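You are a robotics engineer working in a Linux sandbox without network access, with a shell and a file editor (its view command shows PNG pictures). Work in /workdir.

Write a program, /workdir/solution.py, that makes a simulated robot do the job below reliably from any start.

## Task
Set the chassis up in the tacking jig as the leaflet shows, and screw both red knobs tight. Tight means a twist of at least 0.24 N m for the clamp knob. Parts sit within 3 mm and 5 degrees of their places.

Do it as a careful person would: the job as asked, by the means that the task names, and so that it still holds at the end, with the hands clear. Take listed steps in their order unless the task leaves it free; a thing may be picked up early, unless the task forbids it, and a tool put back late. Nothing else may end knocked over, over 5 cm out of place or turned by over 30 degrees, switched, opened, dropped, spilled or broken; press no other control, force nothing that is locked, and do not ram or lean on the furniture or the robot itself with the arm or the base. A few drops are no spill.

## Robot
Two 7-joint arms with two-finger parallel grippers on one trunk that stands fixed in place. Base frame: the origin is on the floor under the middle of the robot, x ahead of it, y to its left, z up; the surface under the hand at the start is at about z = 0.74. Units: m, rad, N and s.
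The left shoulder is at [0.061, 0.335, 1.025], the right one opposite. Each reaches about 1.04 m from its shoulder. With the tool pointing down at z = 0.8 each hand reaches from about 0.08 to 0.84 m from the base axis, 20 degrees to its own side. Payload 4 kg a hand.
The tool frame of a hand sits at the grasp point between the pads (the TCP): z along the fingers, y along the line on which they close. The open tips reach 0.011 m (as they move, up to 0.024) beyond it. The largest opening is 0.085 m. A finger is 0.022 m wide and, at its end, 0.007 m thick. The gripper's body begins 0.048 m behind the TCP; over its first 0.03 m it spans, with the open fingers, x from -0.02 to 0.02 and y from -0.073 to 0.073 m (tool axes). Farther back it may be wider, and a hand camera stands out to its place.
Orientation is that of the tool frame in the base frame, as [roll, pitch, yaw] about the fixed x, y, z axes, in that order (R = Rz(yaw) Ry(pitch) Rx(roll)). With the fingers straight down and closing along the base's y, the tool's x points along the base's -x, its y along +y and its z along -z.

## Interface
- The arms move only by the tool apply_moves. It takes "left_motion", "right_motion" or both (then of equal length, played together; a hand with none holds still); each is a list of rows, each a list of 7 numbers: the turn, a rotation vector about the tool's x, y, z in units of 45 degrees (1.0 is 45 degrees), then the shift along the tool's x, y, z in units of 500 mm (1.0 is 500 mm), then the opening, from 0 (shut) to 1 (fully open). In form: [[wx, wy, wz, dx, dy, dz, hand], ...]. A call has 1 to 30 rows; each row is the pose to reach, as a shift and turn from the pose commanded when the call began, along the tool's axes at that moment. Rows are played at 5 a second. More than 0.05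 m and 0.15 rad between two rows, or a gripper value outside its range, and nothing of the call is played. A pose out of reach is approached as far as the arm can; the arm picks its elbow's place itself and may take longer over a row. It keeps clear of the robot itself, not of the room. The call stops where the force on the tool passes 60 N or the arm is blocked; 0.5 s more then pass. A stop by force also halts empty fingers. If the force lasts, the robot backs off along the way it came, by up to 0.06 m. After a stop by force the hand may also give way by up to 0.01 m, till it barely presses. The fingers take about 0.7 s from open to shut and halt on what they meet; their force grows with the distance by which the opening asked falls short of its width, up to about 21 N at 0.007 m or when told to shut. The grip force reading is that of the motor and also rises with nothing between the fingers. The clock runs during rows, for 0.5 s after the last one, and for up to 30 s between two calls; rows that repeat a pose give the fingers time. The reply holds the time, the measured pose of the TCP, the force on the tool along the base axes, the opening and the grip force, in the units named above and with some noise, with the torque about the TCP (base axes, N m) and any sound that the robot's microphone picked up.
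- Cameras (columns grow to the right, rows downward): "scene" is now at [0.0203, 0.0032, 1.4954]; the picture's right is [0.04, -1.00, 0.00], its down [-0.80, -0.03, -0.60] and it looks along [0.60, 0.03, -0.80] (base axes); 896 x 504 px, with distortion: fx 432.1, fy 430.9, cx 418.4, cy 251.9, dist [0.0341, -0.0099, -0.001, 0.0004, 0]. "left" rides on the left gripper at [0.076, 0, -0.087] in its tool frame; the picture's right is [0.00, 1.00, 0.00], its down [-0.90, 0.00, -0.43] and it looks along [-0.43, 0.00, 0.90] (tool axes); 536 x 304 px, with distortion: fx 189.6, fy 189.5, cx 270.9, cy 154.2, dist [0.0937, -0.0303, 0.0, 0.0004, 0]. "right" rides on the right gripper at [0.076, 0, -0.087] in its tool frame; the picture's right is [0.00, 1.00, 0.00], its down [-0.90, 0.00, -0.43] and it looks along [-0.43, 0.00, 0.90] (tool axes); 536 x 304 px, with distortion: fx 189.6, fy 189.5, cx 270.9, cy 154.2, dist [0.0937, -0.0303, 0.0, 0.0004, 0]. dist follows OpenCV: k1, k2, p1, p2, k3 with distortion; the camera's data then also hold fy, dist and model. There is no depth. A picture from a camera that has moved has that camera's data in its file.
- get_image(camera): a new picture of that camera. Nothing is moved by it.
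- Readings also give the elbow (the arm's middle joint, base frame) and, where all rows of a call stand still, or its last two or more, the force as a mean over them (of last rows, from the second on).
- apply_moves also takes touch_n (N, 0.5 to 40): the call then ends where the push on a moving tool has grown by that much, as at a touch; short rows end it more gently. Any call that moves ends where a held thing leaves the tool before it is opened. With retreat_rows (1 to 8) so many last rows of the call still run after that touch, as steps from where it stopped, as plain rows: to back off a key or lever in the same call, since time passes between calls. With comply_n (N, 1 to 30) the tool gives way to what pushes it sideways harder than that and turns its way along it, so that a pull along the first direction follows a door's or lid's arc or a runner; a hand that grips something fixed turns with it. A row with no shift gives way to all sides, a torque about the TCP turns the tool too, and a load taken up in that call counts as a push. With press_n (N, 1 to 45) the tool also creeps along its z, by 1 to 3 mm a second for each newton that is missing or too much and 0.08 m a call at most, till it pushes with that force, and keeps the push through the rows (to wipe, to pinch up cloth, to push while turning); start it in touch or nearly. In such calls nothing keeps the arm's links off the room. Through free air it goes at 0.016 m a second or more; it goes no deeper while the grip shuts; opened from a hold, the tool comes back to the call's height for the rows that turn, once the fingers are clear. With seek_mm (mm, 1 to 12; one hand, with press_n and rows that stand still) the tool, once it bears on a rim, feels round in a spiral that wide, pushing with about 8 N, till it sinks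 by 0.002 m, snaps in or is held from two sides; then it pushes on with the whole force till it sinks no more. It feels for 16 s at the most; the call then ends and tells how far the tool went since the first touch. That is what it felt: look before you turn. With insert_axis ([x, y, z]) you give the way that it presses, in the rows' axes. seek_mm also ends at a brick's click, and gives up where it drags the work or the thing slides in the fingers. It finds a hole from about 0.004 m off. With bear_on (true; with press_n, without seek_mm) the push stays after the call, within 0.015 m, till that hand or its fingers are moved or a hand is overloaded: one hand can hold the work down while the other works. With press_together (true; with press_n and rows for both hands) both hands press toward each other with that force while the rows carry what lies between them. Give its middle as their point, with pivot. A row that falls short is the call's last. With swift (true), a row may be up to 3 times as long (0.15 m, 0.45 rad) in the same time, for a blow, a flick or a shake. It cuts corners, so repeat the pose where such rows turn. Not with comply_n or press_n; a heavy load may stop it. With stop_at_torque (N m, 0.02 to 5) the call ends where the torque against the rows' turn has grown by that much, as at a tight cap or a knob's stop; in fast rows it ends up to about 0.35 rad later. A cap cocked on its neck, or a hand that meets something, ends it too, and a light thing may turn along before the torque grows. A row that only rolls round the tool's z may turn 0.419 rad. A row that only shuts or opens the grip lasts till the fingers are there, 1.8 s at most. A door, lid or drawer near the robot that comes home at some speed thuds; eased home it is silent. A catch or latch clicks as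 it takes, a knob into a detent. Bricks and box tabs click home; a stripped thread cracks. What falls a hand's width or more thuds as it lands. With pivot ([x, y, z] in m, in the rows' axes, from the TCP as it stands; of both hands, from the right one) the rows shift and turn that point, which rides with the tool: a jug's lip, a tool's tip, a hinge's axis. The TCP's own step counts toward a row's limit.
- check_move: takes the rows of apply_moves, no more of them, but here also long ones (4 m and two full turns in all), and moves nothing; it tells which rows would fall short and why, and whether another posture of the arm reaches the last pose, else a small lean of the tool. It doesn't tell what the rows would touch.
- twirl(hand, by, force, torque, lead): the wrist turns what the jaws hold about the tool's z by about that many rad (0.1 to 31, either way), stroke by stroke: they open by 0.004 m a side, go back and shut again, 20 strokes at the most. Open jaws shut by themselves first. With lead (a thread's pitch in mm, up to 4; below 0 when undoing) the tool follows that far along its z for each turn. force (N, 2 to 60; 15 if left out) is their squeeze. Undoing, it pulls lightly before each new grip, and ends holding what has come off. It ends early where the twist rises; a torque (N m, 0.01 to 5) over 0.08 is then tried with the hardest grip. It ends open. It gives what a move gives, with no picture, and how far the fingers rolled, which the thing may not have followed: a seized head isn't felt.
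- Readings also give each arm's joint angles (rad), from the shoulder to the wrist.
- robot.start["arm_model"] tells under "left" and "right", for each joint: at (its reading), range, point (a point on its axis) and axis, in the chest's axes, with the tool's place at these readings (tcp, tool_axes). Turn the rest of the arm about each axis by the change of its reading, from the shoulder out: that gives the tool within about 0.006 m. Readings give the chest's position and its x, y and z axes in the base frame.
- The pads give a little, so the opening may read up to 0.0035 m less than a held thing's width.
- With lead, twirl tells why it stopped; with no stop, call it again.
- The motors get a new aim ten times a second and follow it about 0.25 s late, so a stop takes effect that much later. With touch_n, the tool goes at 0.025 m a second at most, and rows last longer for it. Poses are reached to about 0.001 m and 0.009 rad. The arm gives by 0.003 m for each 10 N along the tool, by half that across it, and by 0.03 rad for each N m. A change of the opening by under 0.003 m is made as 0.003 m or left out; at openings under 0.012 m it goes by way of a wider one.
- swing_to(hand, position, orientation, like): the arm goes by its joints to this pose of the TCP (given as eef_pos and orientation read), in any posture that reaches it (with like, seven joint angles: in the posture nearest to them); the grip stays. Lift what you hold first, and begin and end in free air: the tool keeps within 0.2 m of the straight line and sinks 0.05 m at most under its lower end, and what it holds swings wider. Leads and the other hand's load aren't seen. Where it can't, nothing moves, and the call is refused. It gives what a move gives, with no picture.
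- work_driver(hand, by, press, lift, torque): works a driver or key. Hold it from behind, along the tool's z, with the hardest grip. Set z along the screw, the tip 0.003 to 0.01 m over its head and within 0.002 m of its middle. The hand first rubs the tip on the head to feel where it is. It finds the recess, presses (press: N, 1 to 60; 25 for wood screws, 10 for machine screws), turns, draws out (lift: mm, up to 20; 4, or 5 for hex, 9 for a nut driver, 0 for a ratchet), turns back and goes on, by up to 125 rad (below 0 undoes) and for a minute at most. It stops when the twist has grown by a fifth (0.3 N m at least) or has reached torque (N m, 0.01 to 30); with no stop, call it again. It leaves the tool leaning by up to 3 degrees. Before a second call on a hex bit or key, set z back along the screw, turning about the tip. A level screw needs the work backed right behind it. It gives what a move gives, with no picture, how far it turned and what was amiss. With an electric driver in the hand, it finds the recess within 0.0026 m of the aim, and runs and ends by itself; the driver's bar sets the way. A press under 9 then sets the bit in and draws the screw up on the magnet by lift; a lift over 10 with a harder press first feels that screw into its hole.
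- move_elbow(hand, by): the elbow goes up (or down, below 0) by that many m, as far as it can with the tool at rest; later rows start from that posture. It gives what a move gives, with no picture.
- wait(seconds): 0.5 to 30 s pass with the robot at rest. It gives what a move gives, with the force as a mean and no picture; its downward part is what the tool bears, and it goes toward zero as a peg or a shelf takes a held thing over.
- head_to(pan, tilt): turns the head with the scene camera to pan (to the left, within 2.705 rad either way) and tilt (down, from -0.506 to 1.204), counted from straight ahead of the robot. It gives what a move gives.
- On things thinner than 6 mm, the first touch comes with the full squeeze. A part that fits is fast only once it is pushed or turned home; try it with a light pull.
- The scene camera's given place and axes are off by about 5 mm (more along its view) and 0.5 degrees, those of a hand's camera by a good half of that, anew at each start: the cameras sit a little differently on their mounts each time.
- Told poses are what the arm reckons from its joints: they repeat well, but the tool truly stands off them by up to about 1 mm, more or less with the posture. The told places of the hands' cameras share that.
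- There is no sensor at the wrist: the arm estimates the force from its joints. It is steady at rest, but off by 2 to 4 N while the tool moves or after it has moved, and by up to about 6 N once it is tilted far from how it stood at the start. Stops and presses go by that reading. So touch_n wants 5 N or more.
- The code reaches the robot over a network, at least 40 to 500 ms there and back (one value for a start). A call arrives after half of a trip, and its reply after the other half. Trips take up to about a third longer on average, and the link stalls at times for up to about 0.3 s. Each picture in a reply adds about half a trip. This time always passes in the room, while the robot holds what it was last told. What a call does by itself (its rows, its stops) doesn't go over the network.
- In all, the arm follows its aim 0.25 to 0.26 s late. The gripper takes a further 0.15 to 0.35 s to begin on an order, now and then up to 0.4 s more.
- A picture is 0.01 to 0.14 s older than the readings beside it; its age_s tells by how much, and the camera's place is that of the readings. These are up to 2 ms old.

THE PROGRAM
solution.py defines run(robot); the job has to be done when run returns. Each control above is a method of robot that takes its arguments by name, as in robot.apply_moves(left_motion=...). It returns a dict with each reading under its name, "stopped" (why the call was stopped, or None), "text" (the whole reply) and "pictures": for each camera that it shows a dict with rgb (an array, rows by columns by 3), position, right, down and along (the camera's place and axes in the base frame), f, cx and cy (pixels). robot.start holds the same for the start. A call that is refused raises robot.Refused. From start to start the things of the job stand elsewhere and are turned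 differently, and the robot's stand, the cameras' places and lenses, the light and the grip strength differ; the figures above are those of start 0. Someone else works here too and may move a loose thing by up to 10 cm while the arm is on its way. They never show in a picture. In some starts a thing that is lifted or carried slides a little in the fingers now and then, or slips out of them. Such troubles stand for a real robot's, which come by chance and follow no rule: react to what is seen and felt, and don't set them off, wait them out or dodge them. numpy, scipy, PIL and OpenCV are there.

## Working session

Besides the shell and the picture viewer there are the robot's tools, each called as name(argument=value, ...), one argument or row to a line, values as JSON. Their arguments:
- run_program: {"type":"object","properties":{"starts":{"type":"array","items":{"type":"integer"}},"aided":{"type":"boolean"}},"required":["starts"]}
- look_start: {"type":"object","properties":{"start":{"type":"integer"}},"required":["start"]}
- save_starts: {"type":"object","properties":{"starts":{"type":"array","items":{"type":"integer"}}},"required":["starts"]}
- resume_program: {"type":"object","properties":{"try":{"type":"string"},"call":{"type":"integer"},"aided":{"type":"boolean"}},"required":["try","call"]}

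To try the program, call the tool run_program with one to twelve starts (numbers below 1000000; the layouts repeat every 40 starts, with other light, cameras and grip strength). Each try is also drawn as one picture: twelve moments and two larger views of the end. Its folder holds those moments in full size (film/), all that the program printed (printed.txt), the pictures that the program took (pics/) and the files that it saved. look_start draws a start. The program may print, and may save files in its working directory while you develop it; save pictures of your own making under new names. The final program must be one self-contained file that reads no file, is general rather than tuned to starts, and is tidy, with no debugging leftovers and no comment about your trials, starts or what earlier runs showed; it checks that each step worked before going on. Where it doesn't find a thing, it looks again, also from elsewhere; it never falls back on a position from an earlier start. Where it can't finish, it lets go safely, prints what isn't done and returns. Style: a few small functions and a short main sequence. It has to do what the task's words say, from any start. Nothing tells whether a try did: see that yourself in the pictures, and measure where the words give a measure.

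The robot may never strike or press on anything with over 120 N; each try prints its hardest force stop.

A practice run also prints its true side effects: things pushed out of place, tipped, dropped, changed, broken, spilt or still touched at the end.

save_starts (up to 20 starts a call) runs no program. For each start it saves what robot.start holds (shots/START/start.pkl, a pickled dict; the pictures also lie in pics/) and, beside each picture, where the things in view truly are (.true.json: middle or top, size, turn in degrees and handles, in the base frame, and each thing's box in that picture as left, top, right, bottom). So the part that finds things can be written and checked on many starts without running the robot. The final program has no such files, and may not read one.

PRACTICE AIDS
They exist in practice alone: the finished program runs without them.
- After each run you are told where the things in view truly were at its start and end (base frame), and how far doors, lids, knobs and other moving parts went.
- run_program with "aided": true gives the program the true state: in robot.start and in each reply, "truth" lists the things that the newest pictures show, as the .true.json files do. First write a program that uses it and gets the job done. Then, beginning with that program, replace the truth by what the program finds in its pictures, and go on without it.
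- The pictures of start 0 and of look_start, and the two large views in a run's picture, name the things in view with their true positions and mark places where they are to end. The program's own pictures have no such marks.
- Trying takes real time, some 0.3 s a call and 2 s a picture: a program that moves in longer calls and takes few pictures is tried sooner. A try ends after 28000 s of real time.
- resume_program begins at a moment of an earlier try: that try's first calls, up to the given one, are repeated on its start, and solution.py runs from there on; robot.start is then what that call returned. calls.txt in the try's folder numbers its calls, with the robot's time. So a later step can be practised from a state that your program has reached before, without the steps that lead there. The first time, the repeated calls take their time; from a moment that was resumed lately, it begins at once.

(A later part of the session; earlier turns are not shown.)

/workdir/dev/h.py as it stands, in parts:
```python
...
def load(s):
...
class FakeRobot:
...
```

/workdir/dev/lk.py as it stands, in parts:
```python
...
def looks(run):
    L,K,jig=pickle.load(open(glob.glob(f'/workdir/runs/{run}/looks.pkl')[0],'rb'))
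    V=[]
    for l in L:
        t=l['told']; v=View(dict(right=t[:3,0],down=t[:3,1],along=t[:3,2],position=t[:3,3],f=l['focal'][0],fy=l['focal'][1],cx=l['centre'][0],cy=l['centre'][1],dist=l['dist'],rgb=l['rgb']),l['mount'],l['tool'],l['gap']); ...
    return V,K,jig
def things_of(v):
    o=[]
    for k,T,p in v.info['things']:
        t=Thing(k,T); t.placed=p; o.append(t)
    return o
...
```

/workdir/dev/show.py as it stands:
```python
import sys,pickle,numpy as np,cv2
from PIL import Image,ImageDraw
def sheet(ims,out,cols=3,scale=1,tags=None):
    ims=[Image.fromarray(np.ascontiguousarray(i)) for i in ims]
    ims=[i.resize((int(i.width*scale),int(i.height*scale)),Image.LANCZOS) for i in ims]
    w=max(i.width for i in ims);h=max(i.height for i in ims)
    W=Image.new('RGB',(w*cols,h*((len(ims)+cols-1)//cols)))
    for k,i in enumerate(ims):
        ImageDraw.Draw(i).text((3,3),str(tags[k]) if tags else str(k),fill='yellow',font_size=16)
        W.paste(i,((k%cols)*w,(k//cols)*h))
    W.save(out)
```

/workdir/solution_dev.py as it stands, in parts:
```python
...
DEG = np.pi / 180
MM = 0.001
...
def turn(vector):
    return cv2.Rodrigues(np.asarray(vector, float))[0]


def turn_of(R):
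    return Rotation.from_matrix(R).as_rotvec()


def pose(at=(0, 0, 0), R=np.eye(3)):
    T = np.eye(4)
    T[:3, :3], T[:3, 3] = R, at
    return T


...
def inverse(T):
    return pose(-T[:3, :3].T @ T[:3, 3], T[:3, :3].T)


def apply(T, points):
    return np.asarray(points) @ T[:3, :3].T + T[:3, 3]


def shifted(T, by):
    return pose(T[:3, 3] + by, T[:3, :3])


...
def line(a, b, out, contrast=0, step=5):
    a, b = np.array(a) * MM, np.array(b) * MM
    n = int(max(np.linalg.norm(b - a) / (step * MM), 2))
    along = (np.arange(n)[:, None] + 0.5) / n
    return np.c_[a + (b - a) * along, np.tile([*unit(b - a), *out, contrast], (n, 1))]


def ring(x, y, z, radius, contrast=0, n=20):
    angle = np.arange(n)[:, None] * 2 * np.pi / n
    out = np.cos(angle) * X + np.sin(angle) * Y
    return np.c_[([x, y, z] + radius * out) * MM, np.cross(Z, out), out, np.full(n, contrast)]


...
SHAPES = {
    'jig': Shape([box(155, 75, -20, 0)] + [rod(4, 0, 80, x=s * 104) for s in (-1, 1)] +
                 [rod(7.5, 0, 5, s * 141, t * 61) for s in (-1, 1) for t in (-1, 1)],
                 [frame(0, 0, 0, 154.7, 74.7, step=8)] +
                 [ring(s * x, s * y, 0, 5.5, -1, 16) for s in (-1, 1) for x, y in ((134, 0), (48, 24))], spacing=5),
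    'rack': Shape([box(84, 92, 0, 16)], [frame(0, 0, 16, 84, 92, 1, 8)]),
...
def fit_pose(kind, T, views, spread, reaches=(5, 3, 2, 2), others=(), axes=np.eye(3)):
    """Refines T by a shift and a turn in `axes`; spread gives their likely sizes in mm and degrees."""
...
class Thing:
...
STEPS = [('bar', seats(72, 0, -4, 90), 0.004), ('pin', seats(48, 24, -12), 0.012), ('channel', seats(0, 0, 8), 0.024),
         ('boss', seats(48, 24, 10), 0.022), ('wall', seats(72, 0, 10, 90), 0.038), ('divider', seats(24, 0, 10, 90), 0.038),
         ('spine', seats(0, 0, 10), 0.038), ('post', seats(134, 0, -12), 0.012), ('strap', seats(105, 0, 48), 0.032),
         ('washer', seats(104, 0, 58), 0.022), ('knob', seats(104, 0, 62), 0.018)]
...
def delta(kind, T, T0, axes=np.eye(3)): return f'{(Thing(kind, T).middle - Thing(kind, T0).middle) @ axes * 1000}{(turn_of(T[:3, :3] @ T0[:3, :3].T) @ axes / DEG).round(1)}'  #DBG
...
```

```bash
cd /workdir/dev; awk '$2>155 && $2<180' ../runs/013_start3/calls.txt; cat > t11.py <<'E'
from lk import *
rng=np.random.default_rng(0)
out=collections.defaultdict(list)
for run in sys.argv[1:]:
    V,K,jig=looks(run)
    for i,kind,T,tag in K:
        if tag!='seat': continue
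        views=V[i-1:i+1]; things=things_of(V[i]); others=[t for t in things if t.placed or t.kind=='jig']
        places=[p for k,p,e in STEPS if k==kind][0]; seat=jig@places[sum(t.placed and t.kind==kind for t in things)]
        # the symmetric copy does not matter for the fit
        def test(S):
            f,a=fit_pose(kind,S,views,(0.7,0.7,0.5,0.5,0.5,0.5),(3,2,2),others)
            l,b=fit_pose(kind,S,views,(3,3,3,4,4,4),(6,4,3,2,2),others)
            d=np.abs(apply(l,SHAPES[kind].cloud)-apply(S,SHAPES[kind].cloud))
            return a,b,np.linalg.norm(Thing(kind,l).middle-Thing(kind,S).middle)/MM,np.linalg.norm(Thing(kind,f).middle-Thing(kind,S).middle)/MM
        row=[test(seat)]+[test(shifted(seat,d*MM)) for d in (4*X,-4*Y,-4*Z,-10*Z,40*X+30*Z)]
        out[kind].append(row)
np.set_printoptions(precision=2,linewidth=220)
for kind,r in out.items():
    r=np.array(r); print(kind,len(r),'true firm',np.sort(r[:,0,0])[:4],'gain',np.sort(r[:,0,1]-r[:,0,0])[::-1][:3],'loose off',np.sort(r[:,0,2])[::-1][:3],'firm off',r[:,0,3].max().round(1))
    for k,n in enumerate(('x4','y4','z4','z10','none')): print('   ',n,'firm',np.percentile(r[:,k+1,0],[0,50,100]),'loose',np.percentile(r[:,k+1,1],[0,50,100]),'off',np.percentile(r[:,k+1,2],[0,50,100]).round(1),'firm off',np.percentile(r[:,k+1,3],[0,50,100]).round(1))
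E
time python t11.py 013_start1 013_start3 013_start4 013_start8
```

```text
64 157.0 s apply_moves
65 158.8 s apply_moves
66 159.1 s get_image
67 161.4 s apply_moves
68 161.7 s get_image
69 165.1 s apply_moves
70 166.4 s apply_moves
71 167.8 s apply_moves
72 169.6 s apply_moves
73 171.1 s apply_moves
74 172.7 s apply_moves
75 176.4 s apply_moves
76 176.7 s get_image
77 179.2 s apply_moves
78 179.5 s get_image
bar 8 true firm [0.89 0.92 0.92 0.93] gain [0.08 0.04 0.  ] loose off [2.66 2.45 1.9 ] firm off 1.9
    x4 firm [0.81 0.85 0.94] loose [0.9  0.93 0.98] off [2.3 4.2 5. ] firm off [0.4 2.  2.9]
    y4 firm [0.75 0.89 0.99] loose [0.92 0.97 0.99] off [3.5 4.3 5.3] firm off [2.8 3.9 4.3]
    z4 firm [0.92 0.98 0.99] loose [0.92 0.98 0.98] off [1.6 3.  4.5] firm off [1.3 2.3 3.6]
    z10 firm [0. 0. 0.] loose [0. 0. 0.] off [0. 0. 0.] firm off [0. 0. 0.]
    none firm [0.29 0.32 0.37] loose [0.31 0.41 0.55] off [11.  14.1 18.1] firm off [0.1 0.2 0.6]
pin 8 true firm [0.76 0.81 0.83 0.84] gain [0.12 0.09 0.04] loose off [3.53 2.26 2.04] firm off 1.2
    x4 firm [0.33 0.43 0.55] loose [0.8  0.83 0.92] off [3.9 4.5 5.9] firm off [0.2 1.  2.3]
    y4 firm [0.4  0.44 0.84] loose [0.51 0.85 0.92] off [3.5 4.6 6.6] firm off [0.7 1.1 2.6]
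    z4 firm [0.76 0.86 0.96] loose [0.82 0.89 0.99] off [1.7 3.3 4.1] firm off [0.5 0.9 1.7]
    z10 firm [0.63 0.75 1.  ] loose [0.61 0.76 1.  ] off [1.  1.4 2.8] firm off [0.3 0.7 1. ]
    none firm [0.02 0.1  0.16] loose [0.04 0.18 0.3 ] off [0.3 4.2 8.3] firm off [0.  0.7 2.1]
channel 4 true firm [0.89 0.91 0.95 0.95] gain [0. 0. 0.] loose off [2.71 1.14 0.8 ] firm off 1.2
    x4 firm [0.54 0.57 0.6 ] loose [0.78 0.86 0.95] off [3.6 3.7 4.8] firm off [1.6 2.  2.4]
    y4 firm [0.63 0.78 0.94] loose [0.8  0.93 0.95] off [3.8 4.5 4.7] firm off [0.4 2.5 4. ]
    z4 firm [0.54 0.78 0.85] loose [0.7  0.78 0.86] off [1.3 4.2 6.1] firm off [1.2 2.  3.2]
    z10 firm [0.32 0.53 0.57] loose [0.72 0.82 0.91] off [ 9.6 10.5 11.1] firm off [0.4 1.6 2.1]
    none firm [0.05 0.16 0.19] loose [0.13 0.2  0.3 ] off [3.  4.5 5.2] firm off [0.3 0.6 1.3]
boss 8 true firm [0.78 0.82 0.83 0.84] gain [0.03 0.02 0.02] loose off [1.54 1.54 1.21] firm off 1.3
    x4 firm [0.28 0.4  0.51] loose [0.55 0.78 0.92] off [3.7 4.1 4.8] firm off [0.2 0.8 1.3]
    y4 firm [0.36 0.49 0.82] loose [0.62 0.87 0.94] off [3.4 3.9 7.9] firm off [0.2 1.2 3.2]
    z4 firm [0.58 0.77 0.87] loose [0.71 0.84 0.96] off [2.5 5.  5.4] firm off [0.7 1.4 1.9]
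    z10 firm [0.49 0.56 0.72] loose [0.56 0.68 0.93] off [ 1.8  4.8 10.9] firm off [0.3 0.8 1.2]
    none firm [0.   0.07 0.21] loose [0.   0.12 0.32] off [0.  2.4 5.8] firm off [0.  0.4 1.2]
wall 8 true firm [0.88 0.88 0.9  0.93] gain [0.01 0.01 0.01] loose off [2.9  2.7  1.97] firm off 1.6
    x4 firm [0.8  0.86 0.9 ] loose [0.85 0.88 0.98] off [0.3 2.3 4.5] firm off [0.2 0.7 1.6]
    y4 firm [0.44 0.64 0.68] loose [0.66 0.79 0.96] off [ 2.3  4.6 11.2] firm off [0.8 1.5 1.7]
    z4 firm [0.61 0.77 0.99] loose [0.69 0.87 0.98] off [1.  3.3 5.3] firm off [0.8 1.2 2.4]
    z10 firm [0.66 0.81 0.84] loose [0.7  0.81 0.88] off [3.4 5.9 9.8] firm off [0.4 0.8 1.5]
    none firm [0.35 0.37 0.45] loose [0.36 0.39 0.44] off [1.4 2.9 3.5] firm off [0.2 0.6 1.2]
divider 8 true firm [0.85 0.85 0.85 0.85] gain [0.06 0.05 0.04] loose off [4.78 3.38 2.03] firm off 1.2
    x4 firm [0.75 0.8  0.88] loose [0.64 0.89 0.96] off [2.5 4.6 9.2] firm off [0.2 0.7 1.2]
    y4 firm [0.41 0.53 0.93] loose [0.8  0.89 0.93] off [ 2.   2.7 21.2] firm off [1.8 2.  2.5]
    z4 firm [0.49 0.66 0.86] loose [0.82 0.9  0.93] off [1.5 4.  5.2] firm off [0.4 0.8 1.4]
    z10 firm [0.45 0.71 0.74] loose [0.8  0.85 0.92] off [ 3.4  5.8 11.1] firm off [0.2 0.9 1. ]
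    none firm [0.36 0.41 0.51] loose [0.43 0.46 0.55] off [1.4 3.4 5.8] firm off [0.2 0.5 1. ]
spine 4 true firm [0.83 0.84 0.93 0.95] gain [0.05 0.03 0.  ] loose off [8.31 2.9  2.64] firm off 1.3
    x4 firm [0.51 0.61 0.64] loose [0.83 0.93 0.99] off [3.9 8.5 9.9] firm off [1.4 1.7 2.6]
    y4 firm [0.77 0.86 0.91] loose [0.83 0.91 0.99] off [ 4.1  8.5 12.5] firm off [0.5 1.2 1.6]
    z4 firm [0.51 0.72 0.87] loose [0.71 0.93 0.99] off [2.2 3.7 4.6] firm off [0.2 1.3 1.6]
    z10 firm [0.67 0.79 0.98] loose [0.78 0.93 0.99] off [2.9 3.9 7.7] firm off [1.3 1.5 1.7]
    none firm [0.36 0.37 0.41] loose [0.36 0.39 0.49] off [ 1.   3.3 13.2] firm off [1.  1.1 1.3]
post 7 true firm [0.84 0.85 0.85 0.88] gain [0.01 0.01 0.  ] loose off [1.83 1.33 0.94] firm off 0.9
    x4 firm [0.22 0.53 0.96] loose [0.82 0.89 0.99] off [3.7 4.1 4.8] firm off [0.5 3.  3.8]
    y4 firm [0.37 0.83 0.95] loose [0.84 0.89 0.99] off [3.5 4.1 4.6] firm off [1.1 3.4 4.1]
    z4 firm [0.71 0.77 0.87] loose [0.82 0.89 1.  ] off [3.6 4.3 5.6] firm off [0.3 0.5 0.8]
    z10 firm [0.71 0.76 0.9 ] loose [0.84 0.89 1.  ] off [ 9.4 10.1 11.5] firm off [0.3 0.5 0.8]
    none firm [0.08 0.11 0.21] loose [0.11 0.25 0.3 ] off [1.  2.5 4.9] firm off [0.2 0.7 1.3]
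strap 6 true firm [0.85 0.86 0.87 0.88] gain [0.01 0.01 0.01] loose off [2.47 1.35 1.32] firm off 1.9
    x4 firm [0.34 0.61 0.88] loose [0.82 0.88 0.93] off [3.  3.8 5.2] firm off [2.3 3.  3.7]
    y4 firm [0.59 0.85 0.89] loose [0.85 0.88 0.94] off [3.1 4.3 5.5] firm off [1.4 3.2 4.1]
    z4 firm [0.86 0.87 0.89] loose [0.86 0.88 0.94] off [2.8 4.  4.9] firm off [2.4 2.8 3.6]
    z10 firm [0.41 0.5  0.55] loose [0.86 0.88 0.94] off [ 8.3  9.8 10.8] firm off [0.6 1.  2.1]
    none firm [0.05 0.12 0.16] loose [0.08 0.17 0.19] off [1.7 3.8 5.9] firm off [0.3 0.7 1.3]
washer 6 true firm [0.89 0.92 0.95 0.97] gain [0.01 0.   0.  ] loose off [1.61 1.56 1.49] firm off 1.3
    x4 firm [0.33 0.39 0.81] loose [0.9  0.96 0.99] off [3.1 4.7 5.2] firm off [0.3 1.6 2.9]
    y4 firm [0.28 0.83 0.99] loose [0.89 0.96 0.99] off [3.5 4.3 5. ] firm off [0.4 3.5 4.2]
    z4 firm [0.79 0.94 0.98] loose [0.91 0.98 0.98] off [2.5 3.4 3.5] firm off [0.6 1.4 2.1]
    z10 firm [0. 0. 0.] loose [0. 0. 0.] off [0. 0. 0.] firm off [0. 0. 0.]
    none firm [0.19 0.21 0.27] loose [0.21 0.26 0.27] off [1.1 2.2 4.8] firm off [0.2 0.5 0.7]
knob 6 true firm [0.69 0.75 0.78 0.8 ] gain [0.13 0.   0.  ] loose off [1.65 1.34 1.13] firm off 1.3
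    x4 firm [0.27 0.75 0.83] loose [0.74 0.78 0.81] off [3.4 4.3 4.7] firm off [0.6 3.9 4.4]
    y4 firm [0.7  0.79 0.82] loose [0.76 0.8  0.82] off [3.4 4.4 5.2] firm off [3.2 4.1 4.4]
    z4 firm [0.69 0.81 0.85] loose [0.74 0.79 0.82] off [3.  3.2 3.9] firm off [1.5 1.8 2.1]
    z10 firm [0.37 0.42 0.46] loose [0.72 0.78 0.81] off [8.6 9.  9.7] firm off [0.4 0.9 1.5]
    none firm [0.06 0.17 0.26] loose [0.17 0.24 0.35] off [ 2.6  3.8 10.5] firm off [0.4 0.9 1.3]
real	0m32.811s
user	0m31.345s
sys	0m1.236s
```

```bash
cd /workdir/dev; cat > t9.py <<'E'
from h import *
for s in range(40):
    r=FakeRobot(s).start
    print(s,np.round(r['left_eef_pos'],2),np.round(r['left_joint angles'],1),np.round(r['right_eef_pos'],2),np.round(r['right_joint angles'],1), np.round(r['chest position'],2)) if s%3==0 or min(r['left_joint angles'][1],r['right_joint angles'][1])<0.2 else None
E
python t9.py
```

```text
0 [0.43 0.17 1.12] [ 0.1  0.2 -0.3  1.4  0.1  1.5  2.7] [ 0.49 -0.23  1.04] [-0.5  0.6 -1.1  1.4  0.5  1.5  2.5] [ 0.   -0.    1.02]
3 [0.44 0.13 1.07] [ 0.1  0.3 -0.5  1.4  0.2  1.4  2.5] [ 0.51 -0.19  1.02] [-0.2  0.5 -0.8  1.4  0.4  1.4  2.5] [ 0.   -0.    1.02]
5 [0.47 0.28 1.04] [ 2.3 -0.7  1.5  1.6  0.7  1.6  2.3] [ 0.5  -0.21  1.05] [-0.3  0.5 -0.9  1.4  0.4  1.4  2.6] [0.   0.   1.02]
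6 [0.43 0.16 1.06] [-0.3  0.4 -1.1  1.5  0.4  1.4  2.3] [ 0.41 -0.21  1.09] [-0.6  0.4 -1.3  1.5  0.4  1.5  2.4] [-0.    0.    1.02]
9 [0.44 0.14 1.13] [ 0.1  0.3 -0.6  1.3  0.2  1.6  2.5] [ 0.47 -0.27  1.03] [-0.6  0.6 -1.3  1.5  0.5  1.4  2.5] [-0.   -0.    1.02]
12 [0.51 0.34 1.03] [ 0.6  0.4  0.9  1.5 -0.3  1.4 -2.8] [ 0.37 -0.05  1.08] [ 0.6  0.3 -0.2  1.4  0.   1.4  2.4] [-0.   -0.    1.02]
15 [0.42 0.19 1.09] [-0.4  0.3 -1.1  1.5  0.3  1.5  2.4] [ 0.49 -0.23  1.02] [-0.4  0.6 -1.1  1.5  0.5  1.4  2.5] [ 0.   -0.    1.02]
16 [0.45 0.11 1.13] [ 0.3  0.3 -0.4  1.2  0.1  1.6  2.5] [ 0.38 -0.26  1.12] [ 2.2 -0.5  1.3  1.6  0.5  1.7  2.3] [-0.   -0.    1.02]
17 [0.41 0.21 1.08] [-0.1  0.2 -0.5  1.6  0.1  1.4  2.7] [ 0.41 -0.21  1.11] [-0.6  0.3 -1.3  1.5  0.3  1.6  2.5] [-0.   -0.    1.02]
18 [0.45 0.1  1.06] [ 0.2  0.4 -0.5  1.4  0.2  1.4  2.5] [ 0.41 -0.21  1.1 ] [-0.6  0.4 -1.3  1.5  0.3  1.5  2.4] [ 0.   -0.    1.02]
21 [0.45 0.07 1.11] [ 0.4  0.4 -0.3  1.1  0.1  1.6  2.5] [ 0.43 -0.33  1.12] [ 2.1 -0.6  1.4  1.5  0.6  1.7  2.5] [0.   0.   1.02]
24 [0.51 0.2  1.05] [-0.3  0.6 -1.1  1.3  0.5  1.5  2.4] [ 0.51 -0.18  1.03] [-0.1  0.5 -0.8  1.4  0.4  1.4  2.5] [0.   0.   1.02]
27 [0.45 0.31 1.05] [-0.6  0.3 -0.9  1.6  0.3  1.3  2.8] [ 0.37 -0.04  1.06] [ 0.6  0.3 -0.2  1.5  0.   1.4  2.4] [0.   0.   1.02]
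28 [0.41 0.2  1.09] [-0.1  0.2 -0.5  1.5  0.1  1.4  2.7] [ 0.41 -0.2   1.1 ] [-0.5  0.4 -1.3  1.5  0.4  1.5  2.4] [0.   0.   1.02]
30 [0.43 0.17 1.11] [-0.1  0.3 -0.6  1.4  0.2  1.5  2.6] [ 0.49 -0.24  1.05] [-0.5  0.6 -1.2  1.4  0.5  1.5  2.5] [ 0.   -0.    1.02]
33 [0.44 0.13 1.11] [ 0.1  0.3 -0.5  1.3  0.1  1.6  2.5] [ 0.42 -0.18  1.06] [-0.3  0.3 -1.   1.5  0.3  1.4  2.5] [-0.    0.    1.02]
36 [0.52 0.34 1.05] [-0.7  0.7 -1.4  1.3  0.7  1.6  2.6] [ 0.44 -0.13  1.09] [ 0.1  0.3 -0.6  1.4  0.2  1.5  2.5] [0.   0.   1.02]
39 [0.53 0.14 1.03] [-0.   0.6 -0.7  1.3  0.4  1.4  2.5] [ 0.45 -0.3   1.1 ] [-0.8  0.5 -1.5  1.4  0.5  1.6  2.5] [0.   0.   1.02]
```

```bash
cd /workdir; cp solution.py dev/solution_013.py; cat > solution.py <<'E'
import numpy as np
def run(robot):
    for side,s in (('left',1),('right',-1)):
        try:
            r=robot.swing_to(hand=side,position=[0.44,s*0.62,0.95],orientation=[np.pi,0,0],like=[-0.9,0.5,-0.3,1.6,0.1,1.0,0])
            print(side,r['time'],r['stopped'],r[side+'_eef_pos'],r[side+'_orientation'],r[side+'_joint angles'])
        except robot.Refused as e: print(side,'REFUSED',e)
E
```

```text
(no output)
```

run_program(
  starts=[5,16,21,12],
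)

```text
start 5: the program ran to its end; ended at 17 s after 2 calls; force stops 0; side effects: none; picture: runs/014_start5/film.png
truly, at the start (base frame, m): chassis channel middle [0.416, 0.31, 0.76], turned 85.0 degrees; spine plate middle [0.73, 0.354, 0.767], turned -103.0 degrees; vented end wall middle [0.661, 0.429, 0.767], turned -13.0 degrees; arched divider middle [0.644, 0.355, 0.767], turned -13.0 degrees; arched divider middle [0.635, 0.318, 0.767], turned -13.0 degrees; vented end wall middle [0.653, 0.392, 0.767], turned -13.0 degrees; copper backing bar middle [0.856, -0.301, 0.746], turned -169.0 degrees; locating pin middle [0.634, -0.158, 0.748], turned 30.0 degrees; weld boss middle [0.827, -0.312, 0.748], turned -77.0 degrees; heel post middle [0.767, 0.089, 0.775], turned -161.0 degrees; clamp strap middle [0.586, -0.31, 0.745], turned -64.0 degrees; thick washer middle [0.701, -0.265, 0.768], turned -87.0 degrees; copper backing bar middle [0.535, -0.17, 0.746], turned 132.0 degrees; locating pin middle [0.917, -0.183, 0.762], turned -78.0 degrees; weld boss middle [0.724, -0.383, 0.748], turned 41.0 degrees; heel post middle [0.618, -0.166, 0.775], turned -62.0 degrees
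truly, at the end (base frame, m): chassis channel middle [0.416, 0.31, 0.76], turned 85.0 degrees; spine plate middle [0.73, 0.354, 0.767], turned -103.0 degrees; vented end wall middle [0.661, 0.429, 0.767], turned -13.0 degrees; arched divider middle [0.644, 0.355, 0.767], turned -13.0 degrees; arched divider middle [0.635, 0.318, 0.767], turned -13.0 degrees; vented end wall middle [0.653, 0.392, 0.767], turned -13.0 degrees; copper backing bar middle [0.856, -0.301, 0.746], turned -169.0 degrees; locating pin middle [0.634, -0.158, 0.748], turned 30.0 degrees; weld boss middle [0.827, -0.312, 0.748], turned -77.0 degrees; heel post middle [0.767, 0.089, 0.775], turned -161.0 degrees; clamp strap middle [0.586, -0.31, 0.745], turned -64.0 degrees; thick washer middle [0.701, -0.265, 0.768], turned -87.0 degrees; copper backing bar middle [0.535, -0.17, 0.746], turned 132.0 degrees; locating pin middle [0.917, -0.183, 0.762], turned -78.0 degrees; weld boss middle [0.724, -0.383, 0.748], turned 41.0 degrees; heel post middle [0.618, -0.166, 0.775], turned -62.0 degrees
left 9.4 None [0.4403, 0.6201, 0.95] [-3.138, 0.002, 0.0] [-1.044, 0.567, -0.632, 1.524, 0.358, 1.166, 0.346]
right 16.9 None [0.4401, -0.6201, 0.9503] [3.14, -0.001, 0.0] [-1.047, 0.565, -0.63, 1.527, 0.353, 1.162, 0.351]

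start 16: the program ran to its end; ended at 16 s after 2 calls; force stops 0; side effects: none; picture: runs/014_start16/film.png
truly, at the start (base frame, m): chassis channel middle [0.452, 0.196, 0.76], turned 174.0 degrees; spine plate middle [0.787, 0.284, 0.767], turned -93.0 degrees; vented end wall middle [0.707, 0.346, 0.767], turned -3.0 degrees; arched divider middle [0.702, 0.27, 0.767], turned -3.0 degrees; arched divider middle [0.7, 0.232, 0.767], turned -3.0 degrees; vented end wall middle [0.704, 0.308, 0.767], turned -3.0 degrees; copper backing bar middle [0.452, -0.063, 0.746], turned 103.0 degrees; locating pin middle [0.761, -0.138, 0.762], turned -30.0 degrees; weld boss middle [0.72, -0.473, 0.748], turned 123.0 degrees; heel post middle [0.77, -0.18, 0.775], turned 168.0 degrees; clamp strap middle [0.597, -0.389, 0.745], turned 13.0 degrees; thick washer middle [0.699, -0.361, 0.768], turned -94.0 degrees; copper backing bar middle [0.579, -0.307, 0.746], turned 46.0 degrees; locating pin middle [0.741, 0.045, 0.762], turned 37.0 degrees; weld boss middle [0.635, -0.429, 0.748], turned -47.0 degrees; heel post middle [0.909, -0.354, 0.775], turned 57.0 degrees
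truly, at the end (base frame, m): chassis channel middle [0.452, 0.196, 0.76], turned 174.0 degrees; spine plate middle [0.787, 0.284, 0.767], turned -93.0 degrees; vented end wall middle [0.707, 0.346, 0.767], turned -3.0 degrees; arched divider middle [0.702, 0.27, 0.767], turned -3.0 degrees; arched divider middle [0.7, 0.232, 0.767], turned -3.0 degrees; vented end wall middle [0.704, 0.308, 0.767], turned -3.0 degrees; copper backing bar middle [0.452, -0.063, 0.746], turned 103.0 degrees; locating pin middle [0.761, -0.138, 0.762], turned -30.0 degrees; weld boss middle [0.72, -0.473, 0.748], turned 123.0 degrees; heel post middle [0.77, -0.18, 0.775], turned 168.0 degrees; clamp strap middle [0.597, -0.389, 0.745], turned 13.0 degrees; thick washer middle [0.699, -0.361, 0.768], turned -94.0 degrees; copper backing bar middle [0.579, -0.307, 0.746], turned 46.0 degrees; locating pin middle [0.741, 0.045, 0.762], turned 37.0 degrees; weld boss middle [0.635, -0.429, 0.748], turned -47.0 degrees; heel post middle [0.909, -0.354, 0.775], turned 57.0 degrees
left 7.1 None [0.4393, 0.6199, 0.95] [3.138, 0.0, -0.005] [-1.051, 0.569, -0.635, 1.522, 0.351, 1.169, 0.358]
right 16.1 None [0.44, -0.6202, 0.9496] [-3.141, 0.006, 0.002] [-1.042, 0.571, -0.627, 1.52, 0.353, 1.171, 0.351]

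start 21: the program ran to its end; ended at 16 s after 2 calls; force stops 0; side effects: none; picture: runs/014_start21/film.png
truly, at the start (base frame, m): chassis channel middle [0.432, 0.015, 0.76], turned 24.0 degrees; spine plate middle [0.766, 0.362, 0.767], turned -83.0 degrees; vented end wall middle [0.676, 0.408, 0.767], turned 7.0 degrees; arched divider middle [0.685, 0.333, 0.767], turned 7.0 degrees; arched divider middle [0.689, 0.295, 0.767], turned 7.0 degrees; vented end wall middle [0.68, 0.37, 0.767], turned 7.0 degrees; copper backing bar middle [0.518, -0.132, 0.746], turned 27.0 degrees; locating pin middle [0.687, -0.315, 0.762], turned -101.0 degrees; weld boss middle [0.854, -0.327, 0.748], turned -25.0 degrees; heel post middle [0.384, -0.229, 0.775], turned 165.0 degrees; clamp strap middle [0.593, -0.45, 0.745], turned 73.0 degrees; thick washer middle [0.749, -0.326, 0.768], turned -90.0 degrees; copper backing bar middle [0.588, -0.26, 0.746], turned 65.0 degrees; locating pin middle [0.796, -0.089, 0.762], turned -39.0 degrees; weld boss middle [0.539, -0.433, 0.748], turned -71.0 degrees; heel post middle [0.594, -0.203, 0.775], turned -99.0 degrees
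truly, at the end (base frame, m): chassis channel middle [0.432, 0.015, 0.76], turned 24.0 degrees; spine plate middle [0.766, 0.362, 0.767], turned -83.0 degrees; vented end wall middle [0.676, 0.408, 0.767], turned 7.0 degrees; arched divider middle [0.685, 0.333, 0.767], turned 7.0 degrees; arched divider middle [0.689, 0.295, 0.767], turned 7.0 degrees; vented end wall middle [0.68, 0.37, 0.767], turned 7.0 degrees; copper backing bar middle [0.518, -0.132, 0.746], turned 27.0 degrees; locating pin middle [0.687, -0.315, 0.762], turned -101.0 degrees; weld boss middle [0.854, -0.327, 0.748], turned -25.0 degrees; heel post middle [0.384, -0.229, 0.775], turned 165.0 degrees; clamp strap middle [0.593, -0.45, 0.745], turned 73.0 degrees; thick washer middle [0.749, -0.326, 0.768], turned -90.0 degrees; copper backing bar middle [0.588, -0.26, 0.746], turned 65.0 degrees; locating pin middle [0.796, -0.089, 0.762], turned -39.0 degrees; weld boss middle [0.539, -0.433, 0.748], turned -71.0 degrees; heel post middle [0.594, -0.203, 0.775], turned -99.0 degrees
left 6.9 None [0.4394, 0.6202, 0.9493] [3.138, 0.002, -0.003] [-1.052, 0.571, -0.639, 1.524, 0.354, 1.168, 0.353]
right 15.7 None [0.44, -0.6201, 0.9496] [-3.14, 0.0, 0.002] [-1.051, 0.571, -0.637, 1.524, 0.354, 1.166, 0.351]

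start 12: the program ran to its end; ended at 17 s after 2 calls; force stops 0; side effects: none; picture: runs/014_start12/film.png
truly, at the start (base frame, m): chassis channel middle [0.48, 0.317, 0.76], turned -18.0 degrees; spine plate middle [0.831, 0.44, 0.767], turned -90.0 degrees; vented end wall middle [0.747, 0.497, 0.767], turned 0.0 degrees; arched divider middle [0.747, 0.421, 0.767], turned 0.0 degrees; arched divider middle [0.747, 0.383, 0.767], turned 0.0 degrees; vented end wall middle [0.747, 0.459, 0.767], turned 0.0 degrees; copper backing bar middle [0.472, -0.316, 0.746], turned -109.0 degrees; locating pin middle [0.889, -0.164, 0.762], turned 73.0 degrees; weld boss middle [0.774, 0.154, 0.748], turned 164.0 degrees; heel post middle [0.649, -0.14, 0.775], turned 143.0 degrees; clamp strap middle [0.544, 0.079, 0.745], turned 22.0 degrees; thick washer middle [0.75, -0.215, 0.768], turned -96.0 degrees; copper backing bar middle [0.627, -0.069, 0.746], turned 52.0 degrees; locating pin middle [0.824, 0.174, 0.762], turned -156.0 degrees; weld boss middle [0.518, 0.016, 0.748], turned -46.0 degrees; heel post middle [0.502, -0.101, 0.775], turned 21.0 degrees
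truly, at the end (base frame, m): chassis channel middle [0.48, 0.317, 0.76], turned -18.0 degrees; spine plate middle [0.831, 0.44, 0.767], turned -90.0 degrees; vented end wall middle [0.747, 0.497, 0.767], turned 0.0 degrees; arched divider middle [0.747, 0.421, 0.767], turned 0.0 degrees; arched divider middle [0.747, 0.383, 0.767], turned 0.0 degrees; vented end wall middle [0.747, 0.459, 0.767], turned 0.0 degrees; copper backing bar middle [0.472, -0.316, 0.746], turned -109.0 degrees; locating pin middle [0.889, -0.164, 0.762], turned 73.0 degrees; weld boss middle [0.774, 0.154, 0.748], turned 164.0 degrees; heel post middle [0.649, -0.14, 0.775], turned 143.0 degrees; clamp strap middle [0.544, 0.079, 0.745], turned 22.0 degrees; thick washer middle [0.75, -0.215, 0.768], turned -96.0 degrees; copper backing bar middle [0.627, -0.069, 0.746], turned 52.0 degrees; locating pin middle [0.824, 0.174, 0.762], turned -156.0 degrees; weld boss middle [0.518, 0.016, 0.748], turned -46.0 degrees; heel post middle [0.502, -0.101, 0.775], turned 21.0 degrees
left 9.9 None [0.4403, 0.6205, 0.9501] [3.138, 0.002, 0.0] [-1.047, 0.571, -0.632, 1.52, 0.353, 1.169, 0.351]
right 16.6 None [0.4399, -0.6203, 0.9503] [-3.138, 0.0, -0.002] [-1.052, 0.571, -0.639, 1.522, 0.354, 1.169, 0.347]
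```

```bash
cd /workdir/dev; cat > t12.py <<'E'
from lk import *
import h
def marks(c):
    m = [ring(s * 48, s * 24, 2, 4.5) for s in (-1, 1)]
    m += [line((s * 80, -46, 2), (s * 80, 46, 2), s * X) for s in (-1, 1)]
    for y, out, k in ((-50, -Y,0), (-48, Y,c), (48, -Y,c), (50, Y,0)):
        m += [line((x - 20, y, 40), (x + 20, y, 40), out,k) for x in (-48, 0, 48)]
    return np.vstack(m)
np.set_printoptions(precision=1)
for run in sys.argv[1:]:
    V,K,jig=looks(run); hold0=None
    for i,v in enumerate(V):
        if v.info['load']!='channel': hold0=None; continue
        if hold0 is None: hold0=v.info['hold']
        T=v.tool@hold0; axes=v.tool[:3,:3]; s=f'{run[4:]} {i+1}'
        tr=[t for t in v.info['truth'] or [] if 'channel' in t['name']]
        for c in (0,1):
            SHAPES['channel'].marks=marks(c); res=[]
            for d in (-2,-1,0,1,2):
                S=v.tool@pose(R=turn(d*DEG*X))@hold0
                res.append(fit_pose('channel',S,[v],(0.7,1,0.7,0.7,0.7,0.5),(3,2,2),axes=axes))
            F,sh=max(res,key=lambda f:f[1])
            s+=f' | {sh:.2f} {delta("channel",F,T,axes)} {(tr[0]["centre"]-Thing("channel",F).middle)*1000 if tr else ""}'
        print(s,np.sign(inverse(hold0)[1,3]*hold0[1,1]))
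E
python t12.py 013_start8 013_start1 013_start3 013_start4
```

```text
start8 62 | 0.97 [-1.4  1.2  0.7][-1.5 -0.  -0.2] [ 1.5 -1.2 -1. ] | 0.89 [-1.4  1.2  0.7][-1.5 -0.  -0.2] [ 1.5 -1.2 -1. ] 1.0
start8 63 | 0.95 [-0.7  1.6  1.1][-1.3  0.1 -0.2] [ 1.7 -1.  -0.6] | 0.89 [-0.7  1.6  1.1][-1.4  0.1 -0.2] [ 1.7 -1.  -0.6] 1.0
start8 64 | 0.98 [-0.6  1.5  0.5][-1.3 -0.  -0.1] [ 1.9 -0.2 -1.2] | 0.90 [-0.6  1.4  0.5][-1.3 -0.  -0.1] [ 1.9 -0.2 -1.2] 1.0
start8 65 | 0.99 [-0.6  1.6  1.5][-1.5 -0.1 -0.1] [ 1.9 -1.2 -0.4] | 0.91 [-0.6  1.6  1.5][-1.5 -0.1 -0.1] [ 1.9 -1.2 -0.4] 1.0
start8 66 | 0.99 [-1.   1.1  0.5][-1.5 -0.2 -0.1] [ 1.7 -1.1 -0.4] | 0.91 [-1.   1.1  0.5][-1.5 -0.2 -0.2] [ 1.7 -1.1 -0.4] 1.0
start8 67 | 0.99 [0.1 1.4 1.2][-1.4 -0.2 -0.1] [ 1.7 -1.  -0.9] | 0.91 [0.1 1.4 1.2][-1.4 -0.2 -0.2] [ 1.7 -1.  -0.9] 1.0
start8 68 | 0.90 [-0.9  0.4  0.5][ 0.2 -0.6 -0.3] [-0.1  1.1 -1. ] | 0.66 [-0.9  0.   0.3][-0.7 -0.7 -0.4] [ 0.3  0.8 -1.3] 1.0
start8 87 | 0.92 [0.3 0.9 0.5][-1.2  0.4  0.3] [ 1.4 -0.4 -1.4] | 0.87 [0.3 0.9 0.5][-1.2  0.4  0.3] [ 1.4 -0.4 -1.4] 1.0
start8 88 | 0.94 [-0.6  1.5  0.6][-1.2 -0.1 -0.1] [ 1.4 -1.2 -0.7] | 0.90 [-0.6  1.5  0.6][-1.2 -0.1 -0.1] [ 1.4 -1.2 -0.7] 1.0
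start8 89 | 0.85 [-0.7  0.6  0.8][ 0.4 -0.2 -0.1] [ 0.4  1.7 -0.9] | 0.81 [-0.8 -0.7  0.6][-1.6 -0.2 -0.1] [ 1.5  1.1 -1.1] 1.0
start8 114 | 0.93 [-0.4  1.5  1.4][-1.3  0.  -0.5] [ 2.  -1.1 -1. ] | 0.87 [-0.4  1.5  1.4][-1.3  0.  -0.5] [ 2.  -1.2 -1. ] 1.0
start8 115 | 0.97 [-0.2  1.4  1. ][-1.1  0.1 -0.4] [ 1.3 -0.8 -0.3] | 0.89 [-0.2  1.4  1. ][-1.1  0.1 -0.4] [ 1.3 -0.8 -0.4] 1.0
start1 87 | 0.96 [0.3 0.  0.8][-1.1 -0.2  0.3] [ 0.   1.1 -0.2] | 0.96 [0.3 0.  0.8][-1.1 -0.2  0.2] [ 0.1  1.1 -0.2] 1.0
start1 88 | 0.94 [ 0.1 -0.   1.5][-1.2 -0.2  0.3] [-0.   1.  -0.5] | 0.94 [ 0.1 -0.   1.5][-1.2 -0.2  0.3] [-0.   1.  -0.5] 1.0
start3 89 | 0.73 [-0.3  0.5  0.4][ 0.6  0.1 -0.1] [-0.   1.5 -0.2] | 0.73 [-0.3  0.6  0.6][ 0.3 -0.  -0. ] [-0.   1.5 -0.1] -1.0
start3 90 | 0.93 [-1.8  0.6  1.1][ 0.7 -0.1  0.1] [ 0.5 -1.   0.2] | 0.94 [-1.8  0.6  1.1][ 0.7 -0.2  0.1] [ 0.5 -1.   0.2] -1.0
start4 53 | 0.96 [0.2 1.2 0.7][-1.1 -0.1 -0.1] [ 1.2 -1.  -0.4] | 0.96 [0.2 1.2 0.7][-1.1 -0.1 -0.1] [ 1.2 -1.  -0.4] 1.0
start4 54 | 0.91 [0.5 1.4 0.9][-0.8 -0.1 -0.1] [ 1.4 -0.7 -0.1] | 0.91 [0.5 1.4 0.9][-0.9 -0.1 -0.1] [ 1.4 -0.7 -0.1] 1.0
```

```bash
cd /workdir/dev; cat > t9.py <<'E'
from lk import *
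L,K,jig=pickle.load(open(f'/workdir/runs/013_start8/looks.pkl','rb'))
for side in ('left','right'):
    D=np.array([inverse(l['tool'])@l['told'] for l in L if l['side']==side])
    print(D[:,:3,3].mean(0)*1000,D[:,:3,3].std(0)*1000, np.array([turn_of(d[:3,:3]@D[0,:3,:3].T) for d in D]).std(0)/DEG)
    print((D[20:40,:3,3]-D[:,:3,3].mean(0)).T*1000)
E
python t9.py; ls ../runs/013_start8/pics | head -5; cat ../runs/013_start8/pics/$(ls ../runs/013_start8/pics | grep json | head -1); grep -n "get_image" x_survey.py core0.py arm1.py | head
```

```text
[ 75.72    0.194 -86.93 ] [0.522 0.667 0.41 ] [0.053 0.061 0.054]
[[-0.319 -0.258 -0.07   0.73   1.242  0.638 -0.037  0.04   0.15   0.05   0.554  0.668  0.666  0.305  1.319  0.041 -0.015 -0.112 -0.44  -0.289]
 [-0.206  0.117 -0.133  0.571  0.954  0.735  0.33  -1.161 -0.839  0.593  1.102  1.124  1.015  0.745  1.024 -1.637 -0.183 -0.482 -0.407 -0.084]
 [-0.078 -0.253 -0.306  0.217 -0.163  0.128 -0.046  0.426 -0.073  0.081  0.314 -0.206  0.881 -0.05   0.682  0.048 -0.067  0.257 -0.17  -0.301]]
[ 75.79    0.198 -86.524] [0.282 0.368 0.348] [0.048 0.041 0.035]
[[ 0.334 -0.023  0.05   0.102  0.075  0.261  0.164  0.088  0.004  0.113  0.132  0.223 -0.027  0.228 -0.185 -0.204 -0.103  0.073 -0.07  -0.173]
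 [-0.777 -0.552  0.076  0.477 -0.161  0.312  0.296 -0.203 -0.643 -0.55  -0.64  -0.768  0.197 -0.229  0.078 -0.042  0.321 -0.089  0.274  0.108]
 [ 0.127 -0.122  0.163 -0.305 -0.072  0.054  0.077 -0.135  0.23  -0.693 -0.074  0.312  0.207 -0.239 -0.044 -0.259 -0.267  0.218 -0.205  0.392]]
000_left.json
000_left.png
000_right.json
000_right.png
000_scene.json
{"position": [0.3706, 0.3081, 1.1414], "right": [-0.0015, 1.0, 0.0003], "down": [0.9019, 0.0012, 0.432], "along": [0.432, 0.0008, -0.9019], "f": 189.6, "cx": 270.9, "cy": 154.2, "fy": 189.5, "dist": [0.0937, -0.0303, 0.0, 0.0004, 0], "model": "radial", "age_s": 0.051}x_survey.py:6:    orig=robot.get_image
x_survey.py:9:        r=robot.get_image(camera=a.side); p=r['pictures'][a.side]; p.update(tag=tag,side=a.side,T=a.T.copy(),gap=a.gap,truth=r.get('truth')); shots.append(p)
x_survey.py:33:    r=robot.get_image(camera='scene'); p=r['pictures']['scene']; p.update(tag='scene',side='scene',T=None,gap=0,truth=r.get('truth')); shots.append(p)
core0.py:24:        p=s.r.get_image(camera=s.h)['pictures'][s.h]; p['tag']=tag; p['tcp']=s.p.copy(); p['Rt']=s.R.copy(); p['gap']=s.gap; s.shots.append(p); return p
arm1.py:54:        r=self.robot.get_image(camera=self.side); p=r['pictures'][self.side]; p.update(tag=tag,T=self.T.copy(),gap=self.gap,truth=r.get('truth')); self.shots.append(p); return p
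```

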